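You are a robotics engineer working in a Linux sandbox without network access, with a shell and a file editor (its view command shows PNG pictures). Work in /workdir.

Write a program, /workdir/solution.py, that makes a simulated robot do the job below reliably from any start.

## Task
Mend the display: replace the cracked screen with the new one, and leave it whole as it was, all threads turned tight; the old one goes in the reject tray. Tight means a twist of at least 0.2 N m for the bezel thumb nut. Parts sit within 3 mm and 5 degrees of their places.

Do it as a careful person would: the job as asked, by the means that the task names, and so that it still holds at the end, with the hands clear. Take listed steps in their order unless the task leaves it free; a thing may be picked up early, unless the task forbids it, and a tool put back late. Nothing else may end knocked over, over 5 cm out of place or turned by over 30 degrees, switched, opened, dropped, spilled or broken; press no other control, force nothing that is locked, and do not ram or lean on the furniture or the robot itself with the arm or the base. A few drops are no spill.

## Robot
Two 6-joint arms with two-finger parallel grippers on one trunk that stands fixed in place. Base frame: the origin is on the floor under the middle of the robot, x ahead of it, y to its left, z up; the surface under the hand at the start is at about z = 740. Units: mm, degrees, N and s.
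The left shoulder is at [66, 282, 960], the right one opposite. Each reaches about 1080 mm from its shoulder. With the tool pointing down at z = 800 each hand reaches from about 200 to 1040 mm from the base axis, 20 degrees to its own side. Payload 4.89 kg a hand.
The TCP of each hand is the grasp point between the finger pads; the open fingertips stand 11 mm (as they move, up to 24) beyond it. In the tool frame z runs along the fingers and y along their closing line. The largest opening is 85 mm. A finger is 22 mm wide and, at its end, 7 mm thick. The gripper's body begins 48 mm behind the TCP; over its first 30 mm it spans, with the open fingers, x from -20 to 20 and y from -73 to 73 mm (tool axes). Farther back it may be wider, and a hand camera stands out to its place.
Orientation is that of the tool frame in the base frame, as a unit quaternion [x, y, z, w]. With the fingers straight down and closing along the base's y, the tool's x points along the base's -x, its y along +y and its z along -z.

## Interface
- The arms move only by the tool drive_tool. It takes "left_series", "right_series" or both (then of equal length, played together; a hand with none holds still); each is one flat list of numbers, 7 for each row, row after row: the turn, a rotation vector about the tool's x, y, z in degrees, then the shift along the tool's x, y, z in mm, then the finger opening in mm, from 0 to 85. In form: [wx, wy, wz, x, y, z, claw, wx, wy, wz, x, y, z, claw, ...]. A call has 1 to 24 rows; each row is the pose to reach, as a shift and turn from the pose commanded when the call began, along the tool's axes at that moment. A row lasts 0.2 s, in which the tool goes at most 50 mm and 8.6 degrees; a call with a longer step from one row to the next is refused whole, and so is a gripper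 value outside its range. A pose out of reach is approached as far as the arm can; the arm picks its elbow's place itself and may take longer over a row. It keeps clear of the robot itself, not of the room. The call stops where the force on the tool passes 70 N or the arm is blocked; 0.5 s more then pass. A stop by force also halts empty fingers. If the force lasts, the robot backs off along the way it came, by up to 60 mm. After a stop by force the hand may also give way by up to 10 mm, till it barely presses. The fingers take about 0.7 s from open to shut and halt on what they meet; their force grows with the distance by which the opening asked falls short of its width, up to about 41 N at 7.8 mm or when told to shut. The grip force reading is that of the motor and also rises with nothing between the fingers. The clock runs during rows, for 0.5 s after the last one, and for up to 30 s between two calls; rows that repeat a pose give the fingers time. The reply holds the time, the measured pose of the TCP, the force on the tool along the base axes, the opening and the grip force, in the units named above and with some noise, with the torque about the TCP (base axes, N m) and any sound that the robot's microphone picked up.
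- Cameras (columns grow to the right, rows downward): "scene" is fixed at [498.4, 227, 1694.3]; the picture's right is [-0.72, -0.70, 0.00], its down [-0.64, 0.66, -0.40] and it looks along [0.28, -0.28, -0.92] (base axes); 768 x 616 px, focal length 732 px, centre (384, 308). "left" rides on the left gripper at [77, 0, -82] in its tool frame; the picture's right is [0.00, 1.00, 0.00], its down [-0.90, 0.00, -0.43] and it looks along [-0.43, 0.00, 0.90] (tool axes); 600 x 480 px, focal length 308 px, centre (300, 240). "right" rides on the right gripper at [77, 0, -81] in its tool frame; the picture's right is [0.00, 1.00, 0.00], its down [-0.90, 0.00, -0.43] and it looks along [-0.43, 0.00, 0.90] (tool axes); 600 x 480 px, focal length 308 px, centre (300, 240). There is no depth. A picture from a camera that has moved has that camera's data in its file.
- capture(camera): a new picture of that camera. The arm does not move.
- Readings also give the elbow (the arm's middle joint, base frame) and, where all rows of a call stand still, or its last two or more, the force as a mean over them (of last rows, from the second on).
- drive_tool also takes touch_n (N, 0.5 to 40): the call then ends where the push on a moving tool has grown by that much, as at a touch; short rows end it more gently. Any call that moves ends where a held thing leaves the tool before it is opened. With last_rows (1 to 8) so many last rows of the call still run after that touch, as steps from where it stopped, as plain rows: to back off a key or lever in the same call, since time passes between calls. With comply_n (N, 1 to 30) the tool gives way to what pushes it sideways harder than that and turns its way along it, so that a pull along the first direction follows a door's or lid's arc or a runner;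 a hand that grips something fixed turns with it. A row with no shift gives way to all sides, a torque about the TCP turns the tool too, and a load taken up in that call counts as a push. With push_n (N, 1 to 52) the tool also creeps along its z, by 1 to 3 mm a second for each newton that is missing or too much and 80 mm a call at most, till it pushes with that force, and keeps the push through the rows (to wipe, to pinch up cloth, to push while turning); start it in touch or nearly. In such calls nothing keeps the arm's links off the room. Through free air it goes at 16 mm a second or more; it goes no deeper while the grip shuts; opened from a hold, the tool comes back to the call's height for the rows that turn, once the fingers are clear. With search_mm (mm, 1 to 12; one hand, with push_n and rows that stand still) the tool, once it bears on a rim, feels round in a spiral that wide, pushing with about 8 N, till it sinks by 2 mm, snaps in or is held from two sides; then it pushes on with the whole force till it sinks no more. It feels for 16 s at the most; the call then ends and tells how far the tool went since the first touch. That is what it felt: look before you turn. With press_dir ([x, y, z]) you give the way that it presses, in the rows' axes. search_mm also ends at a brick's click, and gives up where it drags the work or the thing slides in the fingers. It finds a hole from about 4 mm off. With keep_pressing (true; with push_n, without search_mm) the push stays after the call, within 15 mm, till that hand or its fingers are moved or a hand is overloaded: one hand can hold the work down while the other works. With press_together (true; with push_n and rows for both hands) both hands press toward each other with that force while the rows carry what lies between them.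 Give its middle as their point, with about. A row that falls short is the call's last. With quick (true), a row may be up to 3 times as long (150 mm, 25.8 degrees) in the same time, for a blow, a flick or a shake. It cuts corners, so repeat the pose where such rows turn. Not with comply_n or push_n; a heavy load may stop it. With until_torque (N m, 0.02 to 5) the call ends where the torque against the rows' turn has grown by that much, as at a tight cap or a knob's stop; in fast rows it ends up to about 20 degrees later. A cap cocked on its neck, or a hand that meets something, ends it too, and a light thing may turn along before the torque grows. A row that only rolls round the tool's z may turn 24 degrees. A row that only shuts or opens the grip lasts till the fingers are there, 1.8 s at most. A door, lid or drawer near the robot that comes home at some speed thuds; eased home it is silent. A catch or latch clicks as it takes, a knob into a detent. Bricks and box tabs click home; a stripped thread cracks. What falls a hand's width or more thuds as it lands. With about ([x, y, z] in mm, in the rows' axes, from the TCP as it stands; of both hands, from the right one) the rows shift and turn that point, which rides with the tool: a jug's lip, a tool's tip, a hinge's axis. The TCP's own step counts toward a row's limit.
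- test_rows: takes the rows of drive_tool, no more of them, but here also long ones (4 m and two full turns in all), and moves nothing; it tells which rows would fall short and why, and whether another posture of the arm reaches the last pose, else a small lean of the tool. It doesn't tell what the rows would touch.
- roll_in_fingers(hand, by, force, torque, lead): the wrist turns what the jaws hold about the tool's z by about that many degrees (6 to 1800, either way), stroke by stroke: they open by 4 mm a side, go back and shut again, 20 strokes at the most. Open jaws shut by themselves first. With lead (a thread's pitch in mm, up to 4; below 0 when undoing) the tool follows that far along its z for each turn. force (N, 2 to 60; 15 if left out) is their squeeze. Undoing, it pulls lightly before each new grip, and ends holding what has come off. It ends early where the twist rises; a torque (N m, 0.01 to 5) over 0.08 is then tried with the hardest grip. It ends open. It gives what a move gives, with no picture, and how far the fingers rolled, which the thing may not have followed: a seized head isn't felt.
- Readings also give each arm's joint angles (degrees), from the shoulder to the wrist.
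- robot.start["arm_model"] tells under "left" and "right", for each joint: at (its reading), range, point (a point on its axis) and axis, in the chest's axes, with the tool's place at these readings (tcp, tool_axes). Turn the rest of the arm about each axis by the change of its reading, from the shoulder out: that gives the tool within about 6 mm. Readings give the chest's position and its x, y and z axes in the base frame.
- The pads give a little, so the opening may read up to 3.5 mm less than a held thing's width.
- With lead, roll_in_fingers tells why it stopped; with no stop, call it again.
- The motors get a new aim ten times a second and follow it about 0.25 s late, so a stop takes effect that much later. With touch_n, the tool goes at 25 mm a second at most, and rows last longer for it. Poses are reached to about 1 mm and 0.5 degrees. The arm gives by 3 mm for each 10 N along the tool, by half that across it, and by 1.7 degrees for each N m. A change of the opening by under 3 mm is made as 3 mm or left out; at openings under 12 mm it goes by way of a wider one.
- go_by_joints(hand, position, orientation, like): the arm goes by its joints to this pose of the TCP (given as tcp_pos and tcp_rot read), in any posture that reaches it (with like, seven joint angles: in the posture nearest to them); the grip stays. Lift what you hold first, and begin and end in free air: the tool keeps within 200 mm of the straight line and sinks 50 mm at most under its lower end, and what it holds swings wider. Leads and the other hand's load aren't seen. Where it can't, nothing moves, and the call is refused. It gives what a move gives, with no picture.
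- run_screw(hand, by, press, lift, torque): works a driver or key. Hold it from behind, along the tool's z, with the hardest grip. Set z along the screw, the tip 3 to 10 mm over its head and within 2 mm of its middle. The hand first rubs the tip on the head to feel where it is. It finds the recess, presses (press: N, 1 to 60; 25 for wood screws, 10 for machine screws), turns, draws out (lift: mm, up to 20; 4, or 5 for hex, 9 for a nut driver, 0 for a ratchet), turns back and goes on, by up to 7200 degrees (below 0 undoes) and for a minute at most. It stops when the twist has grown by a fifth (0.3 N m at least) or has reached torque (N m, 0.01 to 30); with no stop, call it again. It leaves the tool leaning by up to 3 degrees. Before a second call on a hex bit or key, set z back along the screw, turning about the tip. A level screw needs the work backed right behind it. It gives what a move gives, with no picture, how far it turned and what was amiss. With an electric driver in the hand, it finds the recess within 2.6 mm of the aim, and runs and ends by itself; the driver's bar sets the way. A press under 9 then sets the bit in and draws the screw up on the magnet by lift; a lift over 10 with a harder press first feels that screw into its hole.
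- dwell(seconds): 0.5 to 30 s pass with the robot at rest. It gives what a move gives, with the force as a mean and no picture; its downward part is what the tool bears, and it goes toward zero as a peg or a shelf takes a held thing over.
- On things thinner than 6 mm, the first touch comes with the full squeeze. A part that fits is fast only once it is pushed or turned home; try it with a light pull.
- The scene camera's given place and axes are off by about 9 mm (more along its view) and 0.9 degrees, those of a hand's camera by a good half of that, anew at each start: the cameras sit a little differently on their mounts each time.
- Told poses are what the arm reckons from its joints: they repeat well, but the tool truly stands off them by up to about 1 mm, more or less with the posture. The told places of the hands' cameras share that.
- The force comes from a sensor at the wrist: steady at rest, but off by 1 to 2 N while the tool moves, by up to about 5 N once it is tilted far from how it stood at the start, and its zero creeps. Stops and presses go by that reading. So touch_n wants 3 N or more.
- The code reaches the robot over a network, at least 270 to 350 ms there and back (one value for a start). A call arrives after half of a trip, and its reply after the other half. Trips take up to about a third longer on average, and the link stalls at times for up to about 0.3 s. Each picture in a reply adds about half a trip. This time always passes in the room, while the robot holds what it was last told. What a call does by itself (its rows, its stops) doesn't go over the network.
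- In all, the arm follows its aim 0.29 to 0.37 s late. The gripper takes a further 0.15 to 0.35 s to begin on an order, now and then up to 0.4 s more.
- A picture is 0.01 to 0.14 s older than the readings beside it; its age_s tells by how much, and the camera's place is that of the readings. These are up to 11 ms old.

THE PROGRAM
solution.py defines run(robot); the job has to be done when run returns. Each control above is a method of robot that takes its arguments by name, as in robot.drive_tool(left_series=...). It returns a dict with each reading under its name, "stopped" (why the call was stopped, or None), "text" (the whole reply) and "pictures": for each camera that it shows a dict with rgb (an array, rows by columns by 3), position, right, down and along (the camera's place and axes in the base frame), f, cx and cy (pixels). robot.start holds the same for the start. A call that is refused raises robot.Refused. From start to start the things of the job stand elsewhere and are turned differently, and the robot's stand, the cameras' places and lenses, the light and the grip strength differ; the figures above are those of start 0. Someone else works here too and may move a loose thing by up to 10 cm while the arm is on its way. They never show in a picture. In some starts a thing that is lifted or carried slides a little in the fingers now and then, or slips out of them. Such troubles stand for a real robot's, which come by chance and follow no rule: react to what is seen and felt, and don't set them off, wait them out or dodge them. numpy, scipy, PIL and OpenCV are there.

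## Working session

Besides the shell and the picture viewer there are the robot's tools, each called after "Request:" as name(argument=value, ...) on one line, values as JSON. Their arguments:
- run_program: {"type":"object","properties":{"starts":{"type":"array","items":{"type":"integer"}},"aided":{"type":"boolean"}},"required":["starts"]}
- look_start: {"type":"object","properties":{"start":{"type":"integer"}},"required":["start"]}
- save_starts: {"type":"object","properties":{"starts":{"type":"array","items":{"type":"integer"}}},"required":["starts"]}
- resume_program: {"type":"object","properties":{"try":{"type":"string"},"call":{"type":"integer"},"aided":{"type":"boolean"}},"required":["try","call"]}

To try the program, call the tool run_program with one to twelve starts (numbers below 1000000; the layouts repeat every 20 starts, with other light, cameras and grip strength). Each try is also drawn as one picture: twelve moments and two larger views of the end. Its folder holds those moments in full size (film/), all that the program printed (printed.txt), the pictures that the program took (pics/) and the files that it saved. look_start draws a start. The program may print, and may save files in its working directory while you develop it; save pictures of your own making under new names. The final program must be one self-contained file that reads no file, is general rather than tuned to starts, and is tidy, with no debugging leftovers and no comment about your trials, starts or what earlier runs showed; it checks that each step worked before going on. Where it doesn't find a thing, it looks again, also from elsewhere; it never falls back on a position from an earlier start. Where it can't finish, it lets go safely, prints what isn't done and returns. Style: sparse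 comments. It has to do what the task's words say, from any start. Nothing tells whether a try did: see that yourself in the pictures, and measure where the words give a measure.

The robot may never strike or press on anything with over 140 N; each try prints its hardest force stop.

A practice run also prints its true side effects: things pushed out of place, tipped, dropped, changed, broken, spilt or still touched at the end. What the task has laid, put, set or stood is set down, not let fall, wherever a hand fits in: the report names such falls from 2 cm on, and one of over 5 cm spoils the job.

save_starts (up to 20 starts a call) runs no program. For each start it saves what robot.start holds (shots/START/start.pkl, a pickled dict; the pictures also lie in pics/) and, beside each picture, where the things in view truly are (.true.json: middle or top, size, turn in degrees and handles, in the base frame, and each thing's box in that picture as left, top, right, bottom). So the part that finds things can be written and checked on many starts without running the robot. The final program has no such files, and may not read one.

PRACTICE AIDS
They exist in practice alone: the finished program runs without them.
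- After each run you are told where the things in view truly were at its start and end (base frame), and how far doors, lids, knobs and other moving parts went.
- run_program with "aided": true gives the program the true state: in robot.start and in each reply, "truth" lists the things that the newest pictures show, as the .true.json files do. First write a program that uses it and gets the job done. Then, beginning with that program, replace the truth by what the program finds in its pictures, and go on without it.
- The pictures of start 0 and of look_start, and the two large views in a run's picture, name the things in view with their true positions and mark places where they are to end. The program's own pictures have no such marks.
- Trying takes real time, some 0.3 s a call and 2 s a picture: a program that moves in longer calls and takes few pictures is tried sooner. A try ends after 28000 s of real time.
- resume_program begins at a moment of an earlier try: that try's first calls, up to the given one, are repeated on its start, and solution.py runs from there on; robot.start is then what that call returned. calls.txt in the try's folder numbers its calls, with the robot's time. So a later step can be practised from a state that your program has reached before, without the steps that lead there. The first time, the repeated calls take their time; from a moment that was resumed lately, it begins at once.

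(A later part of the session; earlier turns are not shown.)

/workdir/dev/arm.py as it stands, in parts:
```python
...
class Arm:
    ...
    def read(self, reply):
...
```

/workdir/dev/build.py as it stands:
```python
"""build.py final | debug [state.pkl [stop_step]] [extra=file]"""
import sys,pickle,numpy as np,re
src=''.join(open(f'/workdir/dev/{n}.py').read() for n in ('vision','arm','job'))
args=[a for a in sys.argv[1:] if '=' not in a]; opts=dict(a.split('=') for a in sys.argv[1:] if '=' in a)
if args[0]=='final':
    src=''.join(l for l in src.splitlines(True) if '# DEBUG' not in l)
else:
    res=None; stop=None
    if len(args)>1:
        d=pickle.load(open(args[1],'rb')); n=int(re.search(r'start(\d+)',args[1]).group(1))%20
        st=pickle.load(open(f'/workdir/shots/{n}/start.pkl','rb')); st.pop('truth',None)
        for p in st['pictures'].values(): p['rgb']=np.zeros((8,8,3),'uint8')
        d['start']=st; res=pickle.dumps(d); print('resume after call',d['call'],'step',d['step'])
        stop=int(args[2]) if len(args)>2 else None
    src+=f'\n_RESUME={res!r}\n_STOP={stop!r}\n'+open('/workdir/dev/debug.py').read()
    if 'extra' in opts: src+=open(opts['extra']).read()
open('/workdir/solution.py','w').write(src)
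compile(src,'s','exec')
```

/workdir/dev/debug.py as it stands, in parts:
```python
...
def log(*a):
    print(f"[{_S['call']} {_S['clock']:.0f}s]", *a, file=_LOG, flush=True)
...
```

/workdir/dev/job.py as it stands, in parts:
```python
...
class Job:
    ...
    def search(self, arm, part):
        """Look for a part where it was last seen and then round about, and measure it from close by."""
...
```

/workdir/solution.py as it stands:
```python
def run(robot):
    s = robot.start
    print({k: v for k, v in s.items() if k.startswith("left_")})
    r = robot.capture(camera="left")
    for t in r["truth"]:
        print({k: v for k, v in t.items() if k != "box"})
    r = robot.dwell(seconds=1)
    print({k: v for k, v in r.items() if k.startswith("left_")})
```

Request:
resume_program(try="023_start20", call=262, aided=true)

```text
start 20: the program ran to its end; ended at 579 s after 2 calls; force stops 0; side effects: sd window is still touched; picture: runs/025_start20/film.png
truly, at the start (base frame, mm): new screen middle [703.0, -185.0, 763.0], turned -90.0 degrees; display window middle [763.0, 75.0, 779.0], turned -90.0 degrees; display bezel middle [763.0, 75.0, 777.0], turned -90.0 degrees; bezel thumb nut middle [763.0, 159.0, 796.0], turned -90.0 degrees; bezel thumb nut middle [763.0, -9.0, 796.0], turned -90.0 degrees; cracked screen middle [763.0, 75.0, 772.0], turned -90.0 degrees; reject tray top [843.0, -185.0, 754.0], turned -90.0 degrees; reject tray middle [843.0, -185.0, 763.0], turned -90.0 degrees; display housing middle [763.0, 75.0, 774.0], turned -90.0 degrees; display work board middle [803.0, 75.0, 766.0], turned -90.0 degrees
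truly, at the end (base frame, mm): new screen middle [763.0, 75.0, 772.0], turned -90.0 degrees; display window middle [763.0, 74.0, 783.0], turned -89.0 degrees; display bezel middle [848.0, 326.0, 767.0], turned -90.0 degrees; bezel thumb nut middle [684.0, 158.0, 760.0], turned 175.0 degrees; bezel thumb nut middle [684.0, -9.0, 760.0], turned -36.0 degrees; cracked screen middle [843.0, -185.0, 758.0], turned -90.0 degrees; reject tray top [843.0, -185.0, 754.0], turned -90.0 degrees; display housing middle [763.0, 75.0, 774.0], turned -90.0 degrees; display work board middle [803.0, 75.0, 766.0], turned -90.0 degrees; reject tray middle [843.0, -185.0, 763.0], turned -90.0 degrees; display leaflet middle [1077.0, 78.0, 873.0], turned -90.0 degrees
{'left_tcp_pos': [762.8, 74.1, 803.8], 'left_tcp_rot': [0.705, 0.71, -0.001, 0.002], 'left_wrist_force': [-0.6, -0.1, 2.1], 'left_moment': [-0.01, -0.12, 0.02], 'left_opening': 42.0, 'left_grasp_force': 49.7, 'left_joint angles': [16.3, 50.1, 0.0, 68.3, 118.7, 89.7, -73.4], 'left_elbow': [371.1, 322.0, 1232.0]}
{'name': 'new screen', 'centre': [763.0, 75.0, 772.0], 'size': [125.0, 42.0, 9.0], 'yaw': -90.0, 'tilt': 0, 'foot_top_z': [768.0, 777.0]}
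{'name': 'display window', 'centre': [763.0, 74.0, 783.0], 'size': [125.0, 42.0, 5.0], 'yaw': -89.0, 'tilt': 0, 'foot_top_z': [781.0, 786.0]}
{'name': 'display bezel', 'centre': [848.0, 326.0, 767.0], 'size': [204.0, 55.0, 17.0], 'yaw': -90.0, 'tilt': 0, 'foot_top_z': [759.0, 776.0]}
{'name': 'bezel thumb nut', 'centre': [684.0, 158.0, 760.0], 'size': [26.0, 26.0, 20.0], 'yaw': 175.0, 'tilt': 0, 'foot_top_z': [750.0, 770.0]}
{'name': 'bezel thumb nut', 'centre': [684.0, -9.0, 760.0], 'size': [26.0, 26.0, 20.0], 'yaw': -36.0, 'tilt': 0, 'foot_top_z': [750.0, 770.0]}
{'name': 'cracked screen', 'centre': [843.0, -185.0, 758.0], 'size': [125.0, 42.0, 9.0], 'yaw': -90.0, 'tilt': 0, 'foot_top_z': [754.0, 763.0]}
{'name': 'reject tray', 'top': [843.0, -185.0, 754.0], 'size': [170.0, 84.0], 'yaw': -90.0}
{'name': 'display housing', 'centre': [763.0, 75.0, 774.0], 'size': [204.0, 55.0, 48.0], 'yaw': -90.0, 'tilt': 0, 'foot_top_z': [750.0, 798.0]}
{'name': 'display work board', 'centre': [803.0, 75.0, 766.0], 'size': [800.0, 320.0, 52.0], 'yaw': -90.0, 'tilt': 0, 'foot_top_z': [740.0, 792.0]}
{'name': 'reject tray', 'centre': [843.0, -185.0, 763.0], 'size': [180.0, 95.0, 26.0], 'yaw': -90.0, 'tilt': 0, 'foot_top_z': [750.0, 776.0]}
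{'name': 'display leaflet', 'centre': [1077.0, 78.0, 873.0], 'size': [420.0, 193.0, 265.0], 'yaw': -90.0, 'tilt': 0, 'foot_top_z': [740.0, 1005.0]}
{'left_tcp_pos': [762.8, 74.0, 803.8], 'left_tcp_rot': [0.705, 0.709, -0.001, 0.002], 'left_wrist_force': [-0.4, -0.6, 2.2], 'left_mean force': [-0.52, -0.34, 1.67], 'left_moment': [0.02, -0.08, 0.02], 'left_opening': 42.0, 'left_grasp_force': 49.7, 'left_joint angles': [16.3, 50.1, 0.0, 68.3, 118.7, 89.7, -73.4], 'left_elbow': [371.1, 322.0, 1232.0]}
```

```bash
cd /workdir; python dev/build.py final; cat > dev/t44.py <<'E'
import glob,re,sys
for d in sorted(glob.glob('/workdir/runs/0[12][0-9]_start*/log.txt')):
    run=int(d.split('/')[-2][:3])
    if run<int(sys.argv[1]): continue
    L=open(d).read().split('\n'); step=None; rows=[]
    for l in L:
        if 'STEP' in l:
            step=l.split('STEP')[1].split(); cur=None
        if not step or step[1]!='refit': continue
        m=re.search(r'spot (empty )?housing #\d+ \[(.*?)\] yaw (\S+)',l)
        if m: cur=dict(part=step[2],hy=float(m[3]),low=[],g=None,h=[]); rows.append(cur)
        if not cur: continue
        m=re.search(r'grip \[(.*?)\] \[(.*?)\]',l)
        if m: g=[float(v) for v in m[2].split()]; cur['gl']=g
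        m=re.search(r'lowered: above by (\S+)',l)
        if m: cur['low'].append(float(m[1])); cur['g']=cur['g'] or cur.get('gl'); cur['h'].append(h)
        m=re.search(r' h (\S+) tilt',l)
        if m: h=float(m[1])
    for r in rows:
        if r['low']: print(d.split('/')[-2], r['part'], 'housing yaw',r['hy'],'grip yaw',r['g'][2],'n',len(r['low']),r['low'][:13])
E
python dev/t44.py 17 | awk '{print}' | sort -k2,2 -s | cut -c1-170
```

```text
022_start0 bezel housing yaw 89.99 grip yaw -0.11 n 1 [0.62]
022_start0 bezel housing yaw 90.0 grip yaw -0.07 n 1 [0.57]
022_start10 bezel housing yaw 90.27 grip yaw 0.14 n 1 [0.35]
022_start11 bezel housing yaw 90.08 grip yaw 0.03 n 1 [0.67]
022_start12 bezel housing yaw 90.34 grip yaw -0.4 n 1 [0.76]
022_start12 bezel housing yaw 90.31 grip yaw -0.04 n 1 [0.62]
022_start15 bezel housing yaw 90.16 grip yaw 0.06 n 1 [0.43]
022_start2 bezel housing yaw 89.96 grip yaw 0.02 n 1 [0.68]
022_start2 bezel housing yaw 89.96 grip yaw -0.0 n 1 [0.81]
022_start3 bezel housing yaw 90.65 grip yaw -0.29 n 1 [0.8]
022_start4 bezel housing yaw 90.17 grip yaw -0.06 n 1 [0.94]
022_start4 bezel housing yaw 90.19 grip yaw -0.08 n 1 [0.51]
022_start6 bezel housing yaw 90.23 grip yaw -0.03 n 1 [0.79]
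022_start6 bezel housing yaw 90.22 grip yaw -0.1 n 1 [0.78]
022_start8 bezel housing yaw 90.21 grip yaw 0.03 n 1 [0.75]
022_start9 bezel housing yaw 89.73 grip yaw -0.01 n 1 [0.95]
022_start9 bezel housing yaw 89.76 grip yaw 0.05 n 1 [0.49]
024_start20 bezel housing yaw 90.37 grip yaw 0.25 n 1 [0.77]
024_start29 bezel housing yaw 90.5 grip yaw 0.24 n 1 [1.0]
024_start30 bezel housing yaw 90.6 grip yaw -0.32 n 1 [0.23]
022_start0 new housing yaw 90.04 grip yaw -0.05 n 1 [-0.0]
022_start10 new housing yaw 90.35 grip yaw -0.01 n 1 [0.49]
022_start10 new housing yaw 90.34 grip yaw -0.08 n 1 [0.0]
022_start11 new housing yaw 90.05 grip yaw 0.15 n 1 [0.0]
022_start12 new housing yaw 90.32 grip yaw -0.01 n 1 [0.03]
022_start12 new housing yaw 90.28 grip yaw -0.03 n 1 [-0.0]
022_start15 new housing yaw 90.0 grip yaw 0.1 n 2 [13.2, 0.1]
022_start2 new housing yaw 90.06 grip yaw 0.11 n 1 [-0.1]
022_start3 new housing yaw 90.46 grip yaw 0.06 n 1 [0.2]
022_start4 new housing yaw 90.04 grip yaw 0.14 n 1 [0.36]
022_start4 new housing yaw 90.06 grip yaw -0.06 n 1 [-0.3]
022_start6 new housing yaw 90.13 grip yaw 0.16 n 1 [-0.28]
022_start6 new housing yaw 90.15 grip yaw 0.17 n 1 [0.3]
022_start8 new housing yaw 90.12 grip yaw 0.01 n 2 [13.0, -0.1]
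022_start9 new housing yaw 89.79 grip yaw -0.05 n 1 [-0.01]
022_start9 new housing yaw 89.78 grip yaw 0.01 n 1 [-0.2]
024_start20 new housing yaw 90.4 grip yaw -0.01 n 1 [0.3]
024_start29 new housing yaw 90.5 grip yaw -0.07 n 1 [0.1]
024_start30 new housing yaw 90.7 grip yaw -0.01 n 1 [-0.3]
022_start0 window housing yaw 90.04 grip yaw -0.08 n 1 [-0.56]
022_start0 window housing yaw 90.04 grip yaw -0.04 n 4 [3.4, 2.8, 3.8, -0.4]
022_start10 window housing yaw 90.29 grip yaw 0.1 n 1 [-0.61]
022_start10 window housing yaw 90.28 grip yaw 0.06 n 1 [0.2]
022_start11 window housing yaw 90.11 grip yaw -0.01 n 3 [4.0, 3.9, -0.1]
022_start12 window housing yaw 90.36 grip yaw 0.14 n 1 [-0.9]
022_start12 window housing yaw 90.37 grip yaw 0.13 n 2 [3.4, 0.1]
022_start15 window housing yaw 90.14 grip yaw 0.02 n 1 [-0.3]
022_start2 window housing yaw 89.93 grip yaw 0.16 n 1 [-0.2]
022_start3 window housing yaw 90.63 grip yaw 0.03 n 4 [3.9, 3.9, 3.6, -0.1]
022_start4 window housing yaw 90.09 grip yaw 0.15 n 1 [-0.68]
022_start4 window housing yaw 90.1 grip yaw 0.05 n 7 [3.7, 3.6, 4.0, 4.0, 4.0, 4.0, 0.1]
022_start6 window housing yaw 90.25 grip yaw -0.14 n 1 [-0.15]
022_start6 window housing yaw 90.27 grip yaw 0.16 n 5 [3.6, 3.41, 4.21, 4.1, 0.2]
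022_start8 window housing yaw 90.17 grip yaw 0.05 n 3 [3.9, 3.6, -0.1]
022_start9 window housing yaw 89.77 grip yaw 0.17 n 1 [0.1]
022_start9 window housing yaw 89.72 grip yaw 0.15 n 1 [0.1]
024_start20 window housing yaw 90.39 grip yaw -0.13 n 2 [3.7, 0.2]
024_start29 window housing yaw 90.54 grip yaw 0.06 n 7 [3.08, 3.78, 3.48, 3.26, 3.7, 3.9, -0.3]
024_start30 window housing yaw 90.7 grip yaw -0.08 n 1 [0.1]
```

```bash
cd /workdir; cat > dev/t45.py <<'E'
import glob,re,sys,numpy as np
for part in ('new','window'):
  for d in sorted(glob.glob('/workdir/runs/0[12][0-9]_start*/log.txt')):
    run=int(d.split('/')[-2][:3])
    if run<int(sys.argv[1]): continue
    L=open(d).read().split('\n'); step=None; rows=[]; cur=None
    for l in L:
        if 'STEP' in l:
            step=l.split('STEP')[1].split(); cur=None
        if not step or step[1]!='refit' or step[2]!=part: continue
        m=re.search(r'spot (empty )?housing #\d+ \[(.*?)\] yaw (\S+)',l)
        if m: cur=dict(hp=np.array(m[2].split(),float),hy=float(m[3]),t=[]); rows.append(cur)
        if not cur: continue
        m=re.search(r'grip \[(.*?)\] \[(.*?)\]',l)
        if m: g=np.array(m[1].split(),float); gr=np.array(m[2].split(),float)
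        m=re.search(r'tcp \[(.*?)\].* h (\S+) tilt (\S+)',l)
        if m: tcp=np.array(m[1].split(),float); h=float(m[2]); tl=float(m[3])
        m=re.search(r'lowered: above by (\S+)',l)
        if m:
            a=np.radians(h); x=np.array([np.cos(a),np.sin(a)]); y=np.array([np.sin(a),-np.cos(a)])
            p=tcp[:2]+g[0]*x+g[1]*y-cur['hp'][:2]
            cur['t'].append(f"({p@y:+.1f},{p@x:+.1f},{(h-gr[2]-cur['hy']+90)%180-90:+.2f}){'*' if float(m[1])<2.6 else ''}")
    for r in rows:
        if r['t']: print(d.split('/')[-2], part, ' '.join(r['t']))
E
python dev/t45.py 13 | cut -c1-220
```

```text
013_start5 new (-0.1,-1.3,-0.10) (+0.0,-2.0,+0.02)*
013_start8 new (-0.7,-1.0,-0.24) (-0.8,-1.0,-0.20) (-0.2,-0.6,-0.20) (-0.5,-0.8,-0.20) (+0.0,-0.6,-0.10)*
014_start14 new (-1.0,-0.7,-0.25) (-0.7,-0.4,+0.02)*
014_start17 new (-0.2,-1.0,+0.02)*
014_start18 new (-0.7,-0.8,-0.04) (-1.0,-0.8,-0.04) (-0.5,-0.6,-0.05) (-0.7,-0.7,-0.05) (-0.9,-0.6,-0.04) (-0.2,-0.3,-0.05)*
014_start19 new (-0.8,-0.6,+0.00) (-0.6,-0.7,+0.09) (+0.3,+0.0,+0.00) (-0.0,-1.3,+0.01)* (+61.0,+258.5,+0.18)*
014_start19 new (-0.2,-0.4,+0.08) (+0.3,-0.9,+0.15)*
015_start1 new (+58.7,+258.8,-0.60)*
015_start1 new (+0.0,-0.4,+0.01)*
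015_start10 new (+0.5,-0.5,-0.25) (-0.0,-0.5,-0.19)*
015_start2 new (+59.1,+259.9,-0.43)*
015_start2 new (+59.0,+259.9,-0.53)*
015_start2 new (-0.2,-1.0,-0.00)*
015_start4 new (+58.9,+259.7,-0.15)*
015_start4 new (+0.1,-0.3,-0.17)*
015_start6 new (+61.9,+258.0,-0.19)*
015_start6 new (-0.5,-0.6,-0.16)*
022_start0 new (-0.7,-0.6,-0.29)*
022_start10 new (+60.8,+259.7,-0.24)*
022_start10 new (-0.5,-0.1,-0.26)*
022_start11 new (+0.1,-0.8,-0.10)*
022_start12 new (+59.2,+259.0,-0.21)*
022_start12 new (+0.1,-0.3,-0.15)*
022_start15 new (-0.8,-0.3,-0.10) (+0.3,-0.8,-0.06)*
022_start2 new (-0.0,-1.1,+0.23)*
022_start3 new (-0.4,-0.7,-0.02)*
022_start4 new (+59.8,+260.6,-0.08)*
022_start4 new (-0.4,-0.5,+0.10)*
022_start6 new (+61.4,+258.0,+0.01)*
022_start6 new (-0.1,-1.3,-0.12)*
022_start8 new (-0.4,-0.9,-0.13) (+0.5,-0.4,-0.09)*
022_start9 new (+59.7,+257.7,+0.26)*
022_start9 new (-0.2,-1.1,+0.21)*
024_start20 new (-0.2,-0.2,-0.19)*
024_start29 new (-0.0,-0.4,+0.17)*
024_start30 new (-0.7,-0.6,+0.11)*
013_start5 window (+0.7,-1.2,+0.23) (+0.8,-1.2,+0.25) (+0.3,-0.5,+0.23)*
013_start5 window (+0.6,-0.4,+0.11) (+0.8,-0.2,+0.02) (+0.3,-0.5,+0.04) (+0.6,-0.9,+0.03)*
013_start8 window (+0.2,-1.0,-0.14)*
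014_start14 window (-0.2,+0.1,-0.08)*
014_start17 window (+0.2,-0.4,-0.24) (+0.2,-0.5,-0.05)*
014_start18 window (-0.0,-0.2,-0.16)*
014_start19 window (+0.0,+0.5,+0.17)*
015_start1 window (+1.9,+251.8,-0.37)*
015_start1 window (+0.0,-0.8,+0.08) (+0.7,+0.4,+0.24) (-0.4,-0.2,+0.19) (+0.5,+0.3,+0.16) (+0.6,-0.3,+0.21) (+0.0,+0.7,+0.20) (+0.7,-0.8,+0.13) (-0.7,+0.4,+0.17) (-1.4,-1.0,+0.17) (+1.6,-0.5,+0.17) (-0.2,-1.4,+0.20) (-1.
015_start1 window (+0.1,-0.2,+0.16)*
015_start10 window (+2.7,+251.6,-0.35)*
015_start10 window (+4.2,+251.7,-0.02)*
015_start10 window (-0.5,-0.2,+0.01)*
015_start2 window (+1.5,+249.8,-0.50)*
015_start2 window (+4.7,+250.3,-0.33)*
015_start2 window (+0.4,-0.2,-0.19)*
015_start4 window (+3.7,+251.0,+0.07)*
015_start4 window (+4.7,+250.7,+0.01)*
015_start4 window (+0.0,-0.2,-0.14)*
015_start6 window (+3.5,+251.6,-0.57)*
015_start6 window (-0.3,-0.3,+0.01) (+0.7,-0.1,+0.02) (-0.5,-0.9,+0.01) (+0.1,+0.6,+0.01)*
022_start0 window (+1.2,+252.5,-0.16)*
022_start0 window (+0.4,-0.1,-0.20) (-0.6,-0.3,-0.13) (+0.6,-0.5,-0.13) (-0.6,+0.6,-0.11)*
022_start10 window (+1.9,+250.0,-0.49)*
022_start10 window (+0.0,+0.1,-0.24)*
022_start11 window (+0.7,-0.1,+0.10) (+0.0,-0.7,+0.02) (-0.5,+0.1,+0.11)*
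022_start12 window (+3.1,+251.0,-0.20)*
022_start12 window (+0.1,-0.6,-0.20) (-0.3,+0.3,-0.21)*
022_start15 window (+0.4,-0.3,-0.06)*
022_start2 window (-0.0,-0.5,-0.09)*
022_start3 window (-0.4,-0.5,+0.14) (+0.6,-0.1,+0.11) (+0.0,+0.7,+0.17) (-0.3,-0.6,+0.13)*
022_start4 window (+2.1,+250.9,-0.34)*
022_start4 window (+0.6,-0.8,-0.15) (+0.2,+0.1,-0.27) (-0.9,-0.0,-0.28) (+0.2,-1.3,-0.25) (-0.6,-0.6,-0.17) (-0.6,+0.3,-0.26) (+0.7,+0.1,-0.14)*
022_start6 window (+1.6,+251.5,-0.21)*
022_start6 window (+0.2,-0.6,-0.23) (-0.2,+0.1,-0.13) (+0.9,+0.5,-0.13) (+1.3,-0.5,-0.03) (+0.2,+0.0,-0.01)*
022_start8 window (-0.4,-0.6,-0.12) (-0.3,+0.4,-0.08) (+0.5,-0.5,-0.10)*
022_start9 window (+2.7,+252.2,+0.16)*
022_start9 window (-0.0,-0.0,-0.27)*
024_start20 window (+0.1,-0.7,+0.04) (-0.0,-0.3,+0.04)*
024_start29 window (+0.3,-0.3,-0.10) (+0.0,+0.4,-0.10) (-0.6,-0.0,+0.01) (-0.5,-1.0,+0.10) (+1.7,-0.2,-0.00) (+1.4,+0.2,-0.00) (-0.4,-0.3,+0.04)*
024_start30 window (-0.1,+0.1,-0.02)*
```

```bash
cd /workdir; python dev/t45.py 10 > /tmp/ins.txt; cat > dev/t46.py <<'E'
import re,numpy as np
from scipy.optimize import minimize
from scipy.special import expit
for part in ('new','window'):
    S=[]
    for l in open('/tmp/ins.txt'):
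        if l.split()[1]!=part: continue
        t=[(float(a),float(b),float(c),s=='*') for a,b,c,s in re.findall(r'\((\S+?),(\S+?),(\S+?)\)(\*?)',l)]
        t=[x for x in t if abs(x[1])<10]
        if t: S.append(np.array(t,float))
    g=np.stack(np.mgrid[-25:26,-25:26],-1).reshape(-1,2)/10
    def nll(x,show=False):
        mu,sig,half,soft=x[:2],np.exp(x[2:4]),np.exp(x[4:6]),np.exp(x[6])
        w=np.exp(-0.5*(((g-mu)/sig)**2).sum(1)); w/=w.sum(); L=0
        for t in S:
            p=expit((half-np.abs(t[None,:,:2]-g[:,None]))/soft).prod(2)
            L-=np.log((np.where(t[:,3]>0,p,1-p).prod(1)*w).sum()+1e-12)
        return L
    r=minimize(nll,[0,-0.3,-1,-1,-0.5,-0.5,-2],method='Nelder-Mead',options=dict(maxiter=3000))
    print(part,len(S),sum(len(t) for t in S),'mu',r.x[:2].round(2),'sig',np.exp(r.x[2:4]).round(2),'half',np.exp(r.x[4:6]).round(2),'soft',np.exp(r.x[6]).round(2),'first mean',np.mean([t[0,:2] for t in S],0).round(2),np.std([t[0,:2] for t in S],0).round(2), 'first ok',np.mean([t[0,3] for t in S]).round(2))
E
python dev/t46.py
```

```text
new 41 143 mu [-0.04 -1.11] sig [0.3  0.32] half [0.6  0.81] soft 0.0 first mean [-0.26 -0.39] [0.35 0.5 ] first ok 0.44
window 38 103 mu [-0.01 -0.06] sig [0.01 0.02] half [0.46 0.57] soft 0.18 first mean [ 0.04 -0.29] [0.37 0.37] first ok 0.53
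```

```bash
cd /workdir; n=$(grep -n "STEP left refit window" runs/024_start29/log.txt | cut -d: -f1); sed -n "$n,+95p" runs/024_start29/log.txt | sed 's/  */ /g' | cut -c1-215
```

```text
[235 542s] STEP left refit window housing
[235 542s] STATE 8
[236 547s] r 14 claw 85 tcp [ 643.3 -255.4 948.6] err [-0.43 -0.04 -0.98] h 179.8 tilt 0.2 F [-0.5 0.83 0.07] M [-0.21 0.01 -0.03] open 84.7 
[237 551s] l 14 claw 85 tcp [813.2 83.4 836.2] err [0.19 0.12 0.82] h 90.2 tilt 0.2 F [ 0.37 -0.17 0.27] M [ 0.01 -0.05 0. ] open 85.3 
[238 551s] spot housing #1 [813.0 75.0 767.4] yaw 90.54 tilt 0.00 sup 0.87 TRUE [813.0, 75.0, 774.0] yaw -90.0 tilt 0 z [750.0, 798.0] 
[239 554s] l 9 claw 85 tcp [815.8 326.3 835.3] err [ 0.6 0.02 -0.08] h 90.2 tilt 0.2 F [ 0.19 0.63 -0.15] M [-0.04 -0.04 0.01] open 85.3 
[240 554s] spot window #1 [815.2 326.2 763.1] yaw 90.19 tilt 0.37 sup 1.00 TRUE [815.0, 326.0, 761.0] yaw -90.0 tilt 0 z [759.0, 764.0] 
[240 554s] level window [815.2 326.3 763.4] yaw 90.18 tilt 0.00 sup 1.00
[241 557s] l 3 claw 56 tcp [815.8 326.2 835.2] err [ 0.59 -0.05 -0.18] h 90.2 tilt 0.2 F [ 0.15 0.14 -0.21] M [-0.03 -0.01 0. ] open 56.4 
[242 560s] l 9 {'touch_n': 5} claw 56 tcp [815.5 326.6 793.5] err [0.29 0.35 0.2 ] h 90.2 tilt 0.2 F [0.8 0.9 1. ] M [-0.12 0.11 0.02] open 56.4 
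[243 562s] l 4 {'touch_n': 5} claw 56 tcp [815.5 326.6 782.4] err [0.29 0.35 0.8 ] h 90.2 tilt 0.2 F [0. 0. 0.1] M [ 0. -0.01 0.01] open 56.4 
[244 563s] l 3 claw 48 tcp [815.5 326.5 782.4] err [0.29 0.25 0.8 ] h 90.2 tilt 0.2 F [ 0.12 -0.08 0.33] M [-0.03 0.05 0.02] open 48.3 
[245 565s] l 3 claw 48 tcp [815.6 326.3 781.3] err [0.39 0.05 0.26] h 90.2 tilt 0.2 F [-0.12 0.11 0.41] M [-0.04 -0.02 0.01] open 48.3 
[246 567s] l 3 claw 48 tcp [815.6 326.3 781.4] err [0.39 0.05 0.36] h 90.2 tilt 0.2 F [-0.13 0.11 0.46] M [-0.03 -0.04 0.02] open 48.3 
[247 569s] l 1 claw 0 tcp [815.6 326.3 781.5] err [0.39 0.05 0.46] h 90.2 tilt 0.2 F [-0.15 0.15 0.47] M [-0.02 -0.02 0.02] open 42.2 
[248 571s] l 6 claw 0 tcp [815.4 326.4 789.6] err [0.19 0.15 0.56] h 90.2 tilt 0.2 F [ 0.15 0.18 -0.67] M [-0.04 -0.01 -0.01] open 42.2 
[249 573s] l 3 claw 0 tcp [815.4 326.4 789.5] err [0.19 0.15 0.46] h 90.2 tilt 0.2 F [ 0.18 0.13 -0.74] M [-0.05 0.06 -0.01] open 42.2 
[250 575s] l 3 claw 0 tcp [815.5 326.5 806.5] err [0.29 0.25 0. ] h 90.2 tilt 0.2 F [-0.25 0.18 -0.14] M [ 0. -0.08 -0.01] open 42.2 
[251 575s] level window [815.6 326.2 788.4] yaw 90.16 tilt 0.00 sup 0.78
[251 575s] spot window held [815.6 326.2 788.4] yaw 90.16 tilt 0.00 sup 0.78 TRUE [816.0, 326.0, 787.0] yaw -90.0 tilt 0 z [784.0, 789.0]
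[251 575s] grip [-0.28 -0. 18.11] [0.2 0.16 0.06]
[252 580s] l 8 {'touch_n': 6} claw 0 tcp [813.2 253.2 829. ] err [0.49 0.09 0.5 ] h 90.1 tilt 0.2 F [-0.2 0.6 0. ] M [-0.08 -0.03 -0.01] open 42.2 
[253 580s] level window [813.3 252.9 810.9] yaw 90.15 tilt 0.00 sup 0.84
[253 580s] spot window held [813.3 252.9 810.9] yaw 90.15 tilt 0.00 sup 0.84 TRUE [813.0, 253.0, 809.0] yaw -90.0 tilt 0 z [806.0, 812.0]
[253 580s] grip [-0.24 0.01 18.11] [0.2 0.16 0.08]
[254 588s] l 18 {'touch_n': 6} claw 0 tcp [813. 74.9 828.8] err [ 0.04 -0.16 0.3 ] h 90.5 tilt 0.2 F [-0.3 0.4 -0.6] M [-0.06 -0.05 0.01] open 42.2 
[255 588s] level window NOT LEVEL
[255 588s] spot window held [813.1 74.2 810.6] yaw 90.52 tilt 0.33 sup 0.91 TRUE [813.0, 75.0, 809.0] yaw -89.0 tilt 0 z [806.0, 812.0]
[255 588s] grip [-0.57 0.01 18.24] [0.2 0.05 0.06]
[256 592s] l 6 {'touch_n': 4} claw 0 tcp [813.4 75.3 807.2] err [ 0.45 -0.05 0.58] h 90.6 tilt 0.5 F [ 0. 0.6 -0.4] M [-0.08 -0.01 0.01] open 42.2 
[257 594s] l 10 {'touch_n': 3.5} claw 0 tcp [813.3 75.3 802.7] err [ 0.35 -0.05 0. ] h 90.5 tilt 0.7 F [0.2 0.6 0.6] M [-0.09 0. 0.01] open 42.2 stopped in row 8 (left hand): the force on the tool changed by as much
[257 594s] lowered: above by 3.08
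[258 596s] l 3 claw 0 tcp [813.5 75.1 806.9] err [ 0.55 -0.25 0.2 ] h 90.5 tilt 0.3 F [ 0.25 0.84 -0.1 ] M [-0.14 0.02 0. ] open 42.2 
[259 596s] level window [813.6 74.4 788.7] yaw 90.55 tilt 0.00 sup 0.75
[259 596s] spot window held [813.6 74.4 788.7] yaw 90.55 tilt 0.00 sup 0.75 TRUE [813.0, 75.0, 787.0] yaw -89.0 tilt 0 z [785.0, 790.0]
[259 596s] grip [-0.65 0. 18.24] [0.24 0.17 0.06]
[260 598s] l 3 claw 0 tcp [813. 76.2 807.8] err [0.62 0.49 0.18] h 90.6 tilt 0.3 F [ 0.18 0.86 -0.24] M [-0.11 -0.03 0.02] open 42.2 
[261 599s] l 1 {'touch_n': 4} claw 0 tcp [813.1 76.1 806.8] err [0.72 0.39 0.18] h 90.6 tilt 0.3 F [ 0.1 0.6 -0.3] M [-0.09 0.01 0. ] open 42.2 
[262 602s] l 10 {'touch_n': 3.5} claw 0 tcp [813. 76.1 803.4] err [0.62 0.39 0. ] h 90.5 tilt 0.3 F [0.2 0.9 1.6] M [0.02 0.05 0. ] open 42.2 stopped in row 7 (left hand): the force on the tool changed by as much as
[262 602s] lowered: above by 3.78
[263 603s] l 3 claw 0 tcp [812.9 76.1 807.3] err [ 0.52 0.39 -0.1 ] h 90.6 tilt 0.4 F [ 0.2 0.41 -0.24] M [-0.04 0.03 -0.01] open 42.2 
[264 603s] level window [813.1 75.4 789.1] yaw 90.60 tilt 0.00 sup 0.71
[264 603s] spot window held [813.1 75.4 789.1] yaw 90.60 tilt 0.00 sup 0.71 TRUE [813.0, 76.0, 788.0] yaw -89.0 tilt 0 z [785.0, 790.0]
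[264 603s] grip [-0.61 0.03 18.24] [0.39 0.25 0.05]
[265 606s] l 3 claw 0 tcp [812. 75.6 807.3] err [ 0.05 0.5 -0.32] h 90.6 tilt 0.4 F [-0.07 0.2 -0.31] M [-0.01 0.01 0. ] open 42.2 
[266 607s] l 1 {'touch_n': 4} claw 0 tcp [812.1 75.7 806. ] err [ 0.15 0.6 -0.62] h 90.6 tilt 0.4 F [-0.2 0.1 -0.3] M [-0.02 -0.04 0.01] open 42.2 
[267 609s] l 10 {'touch_n': 3.5} claw 0 tcp [812.4 75.6 803.1] err [0.45 0.5 0. ] h 90.6 tilt 0.3 F [0.1 0.1 0.1] M [0. 0. 0.01] open 42.2 stopped in row 6 (left hand): the force on the tool changed by as much as wa
[267 609s] lowered: above by 3.48
[268 611s] l 3 claw 0 tcp [812.1 75.5 807.6] err [0.15 0.4 0.5 ] h 90.6 tilt 0.7 F [ 0.24 0.33 -0.47] M [-0.03 0.01 0. ] open 42.2 
[269 611s] level window NOT LEVEL
[269 611s] spot window held [812.3 74.7 789.5] yaw 90.61 tilt 0.38 sup 0.78 TRUE [812.0, 75.0, 788.0] yaw -89.0 tilt 1 z [785.0, 791.0]
[269 611s] grip [-0.6 0.01 18.15] [0.39 0.16 0.06]
[270 613s] l 3 claw 0 tcp [812.7 74.6 807.4] err [ 0.56 0.25 -0.14] h 90.6 tilt 0.7 F [ 0.16 0.35 -0.65] M [-0.07 -0.02 0. ] open 42.2 
[271 614s] l 1 {'touch_n': 4} claw 0 tcp [812.4 74.7 806.5] err [ 0.26 0.35 -0.04] h 90.6 tilt 0.7 F [ 0.2 0.6 -0.7] M [-0.09 0.02 0. ] open 42.2 
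[272 617s] l 10 {'touch_n': 3.5} claw 0 tcp [812.5 74.6 802.8] err [0.36 0.25 0. ] h 90.7 tilt 0.7 F [0.3 1. 1.2] M [-0.2 0.05 0. ] open 42.2 stopped in row 7 (left hand): the force on the tool changed by as much as
[272 617s] lowered: above by 3.26
[273 618s] l 3 claw 0 tcp [812.3 74.7 806.9] err [0.16 0.35 0.1 ] h 90.6 tilt 0.7 F [ 0.18 0.76 -0.67] M [-0.04 0.03 0. ] open 42.2 
[274 618s] level window NOT LEVEL
[274 618s] spot window held [812.5 74.3 788.8] yaw 90.60 tilt 0.58 sup 0.84 TRUE [813.0, 74.0, 787.0] yaw -89.0 tilt 1 z [784.0, 790.0]
[274 618s] grip [-0.28 0.01 18.11] [ 0.39 -0.05 0.06]
[275 621s] l 3 claw 0 tcp [814. 75.3 807.5] err [0.6 0.11 0. ] h 90.6 tilt 0.4 F [ 0.32 0.99 -0.7 ] M [-0.14 0.06 0. ] open 42.2 
[276 622s] l 1 {'touch_n': 4} claw 0 tcp [814.2 75.3 806.2] err [ 0.8 0.11 -0.3 ] h 90.6 tilt 0.3 F [ 0.1 0.8 -0.3] M [-0.12 0.02 0. ] open 42.2 
[277 624s] l 10 {'touch_n': 3.5} claw 0 tcp [814.7 75.1 803.2] err [ 1.3 -0.09 0. ] h 90.6 tilt 0.4 F [0.6 0.4 0.8] M [-0.13 0.05 0.02] open 42.2 stopped in row 7 (left hand): the force on the tool changed by as muc
[277 624s] lowered: above by 3.7
[278 626s] l 3 claw 0 tcp [814.4 74.9 807. ] err [ 1. -0.29 -0.2 ] h 90.6 tilt 0.4 F [ 0.14 0.47 -0.41] M [-0.03 -0.01 -0.01] open 42.2 
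[279 626s] level window [814.5 74.3 788.9] yaw 90.60 tilt 0.00 sup 0.78
[279 626s] spot window held [814.5 74.3 788.9] yaw 90.60 tilt 0.00 sup 0.78 TRUE [815.0, 75.0, 787.0] yaw -89.0 tilt 0 z [785.0, 790.0]
[279 626s] grip [-0.63 0.03 18.11] [0.32 0.08 0.06]
[280 628s] l 3 claw 0 tcp [814.2 75.9 807.2] err [ 1.5 -0.05 -0.3 ] h 90.6 tilt 0.4 F [ 0.25 0.12 -0.52] M [-0.03 0.04 0. ] open 42.2 
[281 630s] l 1 {'touch_n': 4} claw 0 tcp [814.1 76.2 806.2] err [ 1.4 0.25 -0.3 ] h 90.6 tilt 0.3 F [ 0.2 0. -0.5] M [0.01 0. 0.01] open 42.2 
[282 632s] l 10 {'touch_n': 3.5} claw 0 tcp [814.4 75.8 803.4] err [ 1.7 -0.15 0. ] h 90.6 tilt 0.3 F [-0.1 0.3 0.7] M [-0.04 -0.02 0.02] open 42.2 stopped in row 6 (left hand): the force on the tool changed by as m
[282 632s] lowered: above by 3.9
[283 633s] l 3 claw 0 tcp [814.2 75.9 807.3] err [ 1.5 -0.05 -0.1 ] h 90.6 tilt 0.4 F [ 0.49 0.19 -0.11] M [-0.03 0.01 0. ] open 42.2 
[284 633s] level window [814.3 75.5 789.2] yaw 90.67 tilt 0.00 sup 0.97
[284 633s] spot window held [814.3 75.5 789.2] yaw 90.67 tilt 0.00 sup 0.97 TRUE [814.0, 76.0, 787.0] yaw -89.0 tilt 0 z [785.0, 790.0]
[284 633s] grip [-0.35 0. 18.11] [0.31 0.08 0.02]
[285 636s] l 3 claw 0 tcp [812.3 75. 807. ] err [ 0.57 0.06 -0.5 ] h 90.7 tilt 0.3 F [ 0.51 0.36 -0.27] M [-0.04 0.1 0.01] open 42.2 
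[286 637s] l 1 {'touch_n': 4} claw 0 tcp [812.6 75.2 806.1] err [ 0.87 0.26 -0.4 ] h 90.7 tilt 0.3 F [ 0. 0.6 -0.1] M [-0.09 -0.01 0.01] open 42.2 
[287 640s] l 10 {'touch_n': 3.5} claw 0 tcp [812.6 75. 799.2] err [0.87 0.06 0. ] h 90.6 tilt 0.2 F [0.6 0.7 0.9] M [-0.17 0.04 0.01] open 42.2 stopped in row 10 (left hand): the force on the tool changed by as much
[287 640s] lowered: above by -0.3
[288 642s] l 1 claw 54 tcp [812.6 75. 799.3] err [0.87 0.06 0.1 ] h 90.6 tilt 0.3 F [ 0.12 0.67 -0.04] M [-0.09 -0.01 0.02] open 53.7 
[289 644s] l 4 claw 54 tcp [812.4 74.9 810.7] err [ 0.67 -0.04 -0.2 ] h 90.6 tilt 0.3 F [ 0.01 0.71 -0.41] M [-0.14 0.01 -0.01] open 53.7 
[290 645s] l 3 claw 54 tcp [812.4 75.1 835.5] err [0.53 0.17 0.12] h 90.6 tilt 0.3 F [ 0.16 0.88 -0.05] M [-0.14 -0.01 0. ] open 53.7 
[291 647s] l 3 claw 85 tcp [813. 83.2 835.4] err [-0.01 -0.08 0.02] h 90.1 tilt 0.3 F [0.22 0.54 0.21] M [-0.11 -0.01 0.01] open 85.3 
[292 647s] lies_at window True TRUE [812.0, 75.0, 779.0] yaw -89.0 tilt 0 z [777.0, 782.0]
[292 647s] STEP left refit bezel housing
[292 647s] STATE 9
[293 649s] l 3 claw 85 tcp [813. 83.1 835.3] err [-0.01 -0.18 -0.08] h 90.1 tilt 0.3 F [0.25 0.54 0.24] M [-0.03 -0.01 0.01] open 85.3 
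[294 649s] spot housing #1 [812.6 74.9 767.4] yaw 90.50 tilt 0.00 sup 0.89 TRUE [813.0, 75.0, 774.0] yaw -90.0 tilt 0 z [750.0, 798.0] 
[295 653s] l 10 claw 85 tcp [897.6 326.7 835.7] err [ 0.62 0.28 -0.59] h 90.1 tilt 0.2 F [0.18 1.11 0.11] M [-0.08 -0.05 0. ] open 85.3 
[296 653s] spot bezel #1 [896.6 326.7 775.9] yaw 90.33 tilt 0.17 sup 0.96 TRUE [897.0, 327.0, 767.0] yaw -90.0 tilt 0 z [759.0, 776.0] 
[296 653s] level bezel [896.6 326.8 775.4] yaw 90.33 tilt 0.00 sup 0.77
[297 655s] l 3 claw 69 tcp [897.1 327.4 834.9] err [ 0.49 0.64 -0.48] h 90.1 tilt 0.3 F [0.25 0.5 0.05] M [-0.08 -0.02 0.02] open 69.4 
[298 658s] l 7 {'touch_n': 5} claw 69 tcp [896.7 327.4 802.7] err [ 0.09 0.64 -0.36] h 90.1 tilt 0.3 F [0.4 0.6 0.5] M [-0.08 0.05 0.02] open 69.4 
[299 660s] l 7 {'touch_n': 5} claw 69 tcp [896.6 327.5 782.3] err [-0.01 0.74 -0.26] h 90.1 tilt 0.3 F [ 0.2 0.5 -0.4] M [-0.07 0. 0.02] open 69.4 
[300 662s] l 3 claw 61 tcp [896.6 327.4 782.3] err [-0.01 0.64 -0.26] h 90.6 tilt 0.3 F [ 0.12 0.5 -0.26] M [-0.06 0.03 0.02] open 61.2 
```

```bash
cd /workdir; cat > dev/t47.py <<'E'
import glob,re,sys,numpy as np
from scipy.optimize import minimize
from scipy.special import expit
A=lambda s:np.array(s.split(),float)
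for part,kn in (('new','screen'),('window','window')):
  rows=[]
  for d in sorted(glob.glob('/workdir/runs/0[12][0-9]_start*/log.txt')):
    run=int(d.split('/')[-2][:3])
    if run<int(sys.argv[1]): continue
    L=open(d).read().split('\n'); step=None; cur=None; claw=85; held=False
    for l in L:
        if 'STEP' in l:
            step=l.split('STEP')[1].split(); cur=None
        if not step or step[1]!='refit' or step[2]!=part: continue
        m=re.search(r'spot (empty )?housing #\d+ \[(.*?)\] yaw (\S+)',l)
        if m: cur=dict(d=d.split('/')[-2],hp=A(m[2]),hy=float(m[3]),t=[],g0=None); rows.append(cur)
        if not cur: continue
        m=re.search(rf'(level {kn}|spot {kn} #\d+) \[(.*?)\] yaw (\S+)',l)
        if m and cur['g0'] is None: fp=A(m[2]); fy=float(m[3])
        m=re.search(r'grip \[(.*?)\] \[(.*?)\]',l)
        if m: g=A(m[1]); gr=A(m[2])
        m=re.search(r'claw (\S+) tcp \[(.*?)\].* h (\S+) tilt (\S+)',l)
        if m:
            tcp=A(m[2]); h=float(m[3]); a=np.radians(h); x=np.array([np.cos(a),np.sin(a)]); y=np.array([np.sin(a),-np.cos(a)])
            if float(m[1])==0 and cur['g0'] is None: cur['g0']=(fp-tcp)[:2]@x
        m=re.search(r'lowered: above by (\S+)',l)
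        if m and cur['g0'] is not None:
            p=tcp[:2]-cur['hp'][:2]
            if np.linalg.norm(p)<10: cur['t'].append((p@y,p@x+g[0],p@x+cur['g0'],g[0]-cur['g0'],float(m[1])<2.6))
  S=[np.array(r['t'],float) for r in rows if r['t']]
  print(part,'in hand minus grasp',np.round([t[0,3] for t in S],1))
  S=[t for t in S if np.abs(t[:,3]).max()<1.6]
  G=np.stack(np.mgrid[-25:26,-25:26],-1).reshape(-1,2)/10
  for col in (1,2):
    def nll(x):
        mu,sig,half,soft=x[:2],np.exp(x[2:4])+.05,np.exp(x[4:6]),np.exp(x[6])+.03
        w=np.exp(-0.5*(((G-mu)/sig)**2).sum(1)); w/=w.sum(); L=0
        for t in S:
            p=expit((half-np.abs(t[None,:,[0,col]]-G[:,None]))/soft).prod(2)
            L-=np.log((np.where(t[:,4]>0,p,1-p).prod(1)*w).sum()+1e-12)
        return L
    r=minimize(nll,[0,-0.3*(col==1),-1.5,-1.5,-0.5,-0.5,-2],method='Nelder-Mead',options=dict(maxiter=3000))
    print(' ',('','in hand','grasp')[col],len(S),sum(len(t) for t in S),'nll',round(r.fun,1),'mu',r.x[:2].round(2),'sig',(np.exp(r.x[2:4])+.05).round(2),'half',np.exp(r.x[4:6]).round(2),'soft',(np.exp(r.x[6])+.03).round(2),'first mean',np.mean([t[0,[0,col]] for t in S],0).round(2),np.std([t[0,[0,col]] for t in S],0).round(2))
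E
python dev/t47.py 10;python dev/t47.py 13
```

```text
new in hand minus grasp [ 0.1 -0.8 -0.5 -0.  -0.2 -0.6 -0.9 -0.7 -0.5 -0.4 -0.3 -0.9 -0.8 -0.7
  5.8 -0.1  0.1 -0.4 -0.3 -0.2 -0.5 -0.1 -0.8 -0.2 -0.7 -0.3 -0.2  0.1
 -0.1 -0.3 -0.8 -0.3 -0.2 -0.6 -0.3 -0.2 -0.8  0.2 -0.4]
  in hand 36 127 nll 34.1 mu [-0.07 -1.9 ] sig [0.24 0.37] half [0.55 1.66] soft 0.03 first mean [-0.2  -0.37] [0.35 0.48]
  grasp 36 127 nll 36.4 mu [-0.06 -0.86] sig [0.24 0.5 ] half [0.56 1.16] soft 0.03 first mean [-0.2   0.02] [0.35 0.63]
window in hand minus grasp [-2.8 -0.3  0.   0.2 -0.2 -0.  -0.5 -0.6 -0.4 -0.2 -0.4  9.6 -0.3  1.
 -0.2 -0.2  0.   0.3 -0.2 -0.2 -0.2  0.  -0.5 -0.2 -0.3 -0.1  0.1 -0.1
 -0.5 -0.  -0.2 -0.5 -0.2 -0.1 -0.6 -0.2 -0.6 -0.1]
  in hand 36 88 nll 45.9 mu [ 0.13 -0.09] sig [0.05 0.05] half [0.49 0.6 ] soft 0.2 first mean [ 0.11 -0.3 ] [0.36 0.3 ]
  grasp 36 88 nll 48.7 mu [0.13 0.08] sig [5.00000000e-02 4.27335163e+45] half [0.39 2.46] soft 0.22 first mean [ 0.11 -0.12] [0.36 0.44]
new in hand minus grasp [ 5.8 -0.1  0.1 -0.4 -0.3 -0.2 -0.5 -0.1 -0.8 -0.2 -0.7 -0.3 -0.2  0.1
 -0.1 -0.3 -0.8 -0.3 -0.2 -0.6 -0.3 -0.2 -0.8  0.2 -0.4]
  in hand 24 40 nll 14.9 mu [ 0.  -1.3] sig [0.31 0.05] half [0.59 1.26] soft 0.03 first mean [-0.28 -0.64] [0.35 0.32]
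  grasp 24 40 nll 18.4 mu [-0.05  0.04] sig [ 0.22 42.82] half [ 0.48 34.48] soft 0.11 first mean [-0.28 -0.33] [0.35 0.38]
window in hand minus grasp [ 9.6 -0.3  1.  -0.2 -0.2  0.   0.3 -0.2 -0.2 -0.2  0.  -0.5 -0.2 -0.3
 -0.1  0.1 -0.1 -0.5 -0.  -0.2 -0.5 -0.2 -0.1 -0.6 -0.2 -0.6 -0.1]
  in hand 26 72 nll 38.1 mu [ 0.06 -0.06] sig [0.05 0.05] half [0.5 0.6] soft 0.24 first mean [ 0.17 -0.31] [0.36 0.33]
  grasp 26 72 nll 40.2 mu [0.06 0.39] sig [5.00000000e-02 1.91842481e+74] half [0.33 2.49] soft 0.28 first mean [ 0.17 -0.16] [0.36 0.48]
```

```bash
cd /workdir/runs/023_start30/pics; ls | grep png | tr '\n' ' '; echo; for f in $(ls *_left.json | awk -F_ '$1>330 && $1<480'); do echo $f $(cat $f | cut -c1-140); done
```

```text
000_left.png 000_right.png 000_scene.png 003_left.png 007_left.png 010_left.png 012_left.png 015_left.png 017_left.png 019_left.png 030_right.png 034_right.png 037_right.png 039_right.png 042_right.png 044_right.png 046_right.png 059_right.png 105_right.png 108_right.png 117_left.png 160_left.png 163_left.png 171_left.png 173_left.png 183_left.png 186_left.png 189_left.png 196_left.png 198_left.png 210_left.png 213_left.png 215_left.png 224_right.png 226_right.png 246_right.png 248_right.png 258_right.png 260_right.png 263_right.png 264_right.png 265_right.png 267_right.png 274_right.png 276_right.png 278_right.png 280_right.png 294_right.png 304_right.png 306_right.png 313_right.png 315_right.png 325_right.png 327_right.png 329_right.png 334_right.png 342_right.png 345_left.png 347_left.png 357_left.png 359_left.png 364_left.png 366_left.png 369_left.png 376_left.png 382_left.png 390_left.png 399_left.png 401_left.png 409_left.png 411_left.png 420_left.png 422_left.png 425_left.png 429_left.png 434_left.png 439_left.png 447_left.png 449_left.png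 451_left.png 461_left.png 463_left.png 466_left.png 473_left.png 476_left.png 478_left.png 487_left.png 489_left.png 545_right.png 547_right.png 556_right.png 558_right.png 
345_left.json {"position": [713.7, 109.1, 916.3], "right": [1.0, -0.0005, 0.0026], "down": [-0.0016, -0.9052, 0.425], "along": [0.0021, -0.425, -0.9052],
347_left.json {"position": [714.7, 352.5, 916.4], "right": [1.0, -0.0005, 0.0036], "down": [-0.0021, -0.9038, 0.4282], "along": [0.003, -0.4282, -0.9037],
357_left.json {"position": [714.8, 352.9, 887.9], "right": [1.0, 0.0055, -0.0024], "down": [0.006, -0.9025, 0.4306], "along": [0.0002, -0.4306, -0.9025],
359_left.json {"position": [712.9, 279.3, 910.2], "right": [1.0, 0.0058, -0.0024], "down": [0.0062, -0.9025, 0.4307], "along": [0.0003, -0.4307, -0.9025],
364_left.json {"position": [713.7, 201.3, 951.5], "right": [1.0, 0.0055, -0.0037], "down": [0.0066, -0.9028, 0.4299], "along": [-0.001, -0.4299, -0.9028],
366_left.json {"position": [714.0, 200.8, 1010.9], "right": [1.0, -0.0032, 0.003], "down": [-0.0042, -0.9044, 0.4266], "along": [0.0014, -0.4266, -0.9044]
369_left.json {"position": [648.9, 181.3, 916.6], "right": [0.4072, 0.9133, -0.0017], "down": [0.8257, -0.3674, 0.4281], "along": [0.3903, -0.1757, -0.903
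376_left.json {"position": [647.4, 180.6, 918.0], "right": [0.4003, 0.9164, 0.0045], "down": [0.8255, -0.3627, 0.4323], "along": [0.3978, -0.1693, -0.9017
382_left.json {"position": [650.2, 184.9, 916.2], "right": [0.2677, 0.9635, 0.0035], "down": [0.8689, -0.243, 0.4312], "along": [0.4163, -0.1123, -0.9023]
390_left.json {"position": [650.2, 184.5, 916.3], "right": [0.2674, 0.9636, 0.0022], "down": [0.869, -0.2421, 0.4315], "along": [0.4163, -0.1134, -0.9022]
399_left.json {"position": [629.7, 204.2, 910.4], "right": [0.2673, 0.9636, -0.0035], "down": [0.8719, -0.2404, 0.4266], "along": [0.4103, -0.1171, -0.904
401_left.json {"position": [715.5, 378.0, 888.4], "right": [1.0, 0.0029, -0.0044], "down": [0.0046, -0.9026, 0.4305], "along": [-0.0027, -0.4305, -0.9026]
409_left.json {"position": [713.6, 109.3, 916.7], "right": [1.0, 0.0033, -0.0039], "down": [0.0047, -0.9021, 0.4313], "along": [-0.002, -0.4313, -0.9022],
411_left.json {"position": [715.7, 352.3, 916.2], "right": [1.0, 0.0032, -0.004], "down": [0.0046, -0.9022, 0.4311], "along": [-0.0022, -0.4311, -0.9023],
420_left.json {"position": [716.3, 352.2, 887.5], "right": [1.0, 0.0028, -0.0007], "down": [0.0029, -0.902, 0.4317], "along": [0.0006, -0.4317, -0.902], "
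422_left.json {"position": [713.3, 278.9, 909.5], "right": [1.0, 0.0027, -0.0008], "down": [0.0027, -0.902, 0.4318], "along": [0.0004, -0.4318, -0.902], "
425_left.json {"position": [714.2, 100.8, 909.4], "right": [1.0, 0.0027, -0.0008], "down": [0.0027, -0.9021, 0.4316], "along": [0.0005, -0.4316, -0.9021],
429_left.json {"position": [714.4, 100.7, 888.3], "right": [1.0, 0.0026, -0.0005], "down": [0.0026, -0.902, 0.4318], "along": [0.0007, -0.4318, -0.902], "
434_left.json {"position": [713.0, 101.2, 888.5], "right": [1.0, 0.0029, -0.0003], "down": [0.0027, -0.9018, 0.4322], "along": [0.0009, -0.4321, -0.9018],
439_left.json {"position": [714.3, 100.6, 888.7], "right": [1.0, 0.0029, -0.0003], "down": [0.0027, -0.902, 0.4317], "along": [0.001, -0.4317, -0.902], "f
447_left.json {"position": [713.5, 109.3, 917.0], "right": [1.0, 0.0027, -0.0003], "down": [0.0025, -0.9027, 0.4303], "along": [0.0009, -0.4303, -0.9027],
449_left.json {"position": [713.5, 109.3, 917.0], "right": [1.0, 0.0027, -0.0003], "down": [0.0025, -0.9027, 0.4303], "along": [0.0009, -0.4303, -0.9027],
451_left.json {"position": [797.9, 353.9, 917.5], "right": [1.0, 0.0029, -0.0002], "down": [0.0027, -0.9028, 0.4303], "along": [0.0011, -0.4302, -0.9028],
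461_left.json {"position": [803.5, 370.7, 888.4], "right": [0.9998, 0.0201, 0.0064], "down": [0.0154, -0.9016, 0.4323], "along": [0.0145, -0.4321, -0.9017
463_left.json {"position": [712.0, 319.0, 910.5], "right": [1.0, 0.002, 0.0077], "down": [-0.0015, -0.9018, 0.4322], "along": [0.0078, -0.4322, -0.9018],
466_left.json {"position": [712.3, 101.7, 910.7], "right": [0.9999, 0.0109, 0.0081], "down": [0.0064, -0.9018, 0.4321], "along": [0.012, -0.432, -0.9017],
473_left.json {"position": [713.7, 109.7, 916.0], "right": [1.0, -0.0001, -0.0008], "down": [0.0002, -0.901, 0.434], "along": [-0.0008, -0.434, -0.901], "
476_left.json {"position": [713.7, 109.7, 916.0], "right": [1.0, -0.0001, -0.0007], "down": [0.0002, -0.9009, 0.434], "along": [-0.0007, -0.434, -0.9009],
478_left.json {"position": [632.9, 130.5, 916.3], "right": [1.0, -0.0004, -0.0009], "down": [-0.0001, -0.9011, 0.4337], "along": [-0.001, -0.4337, -0.9011
```

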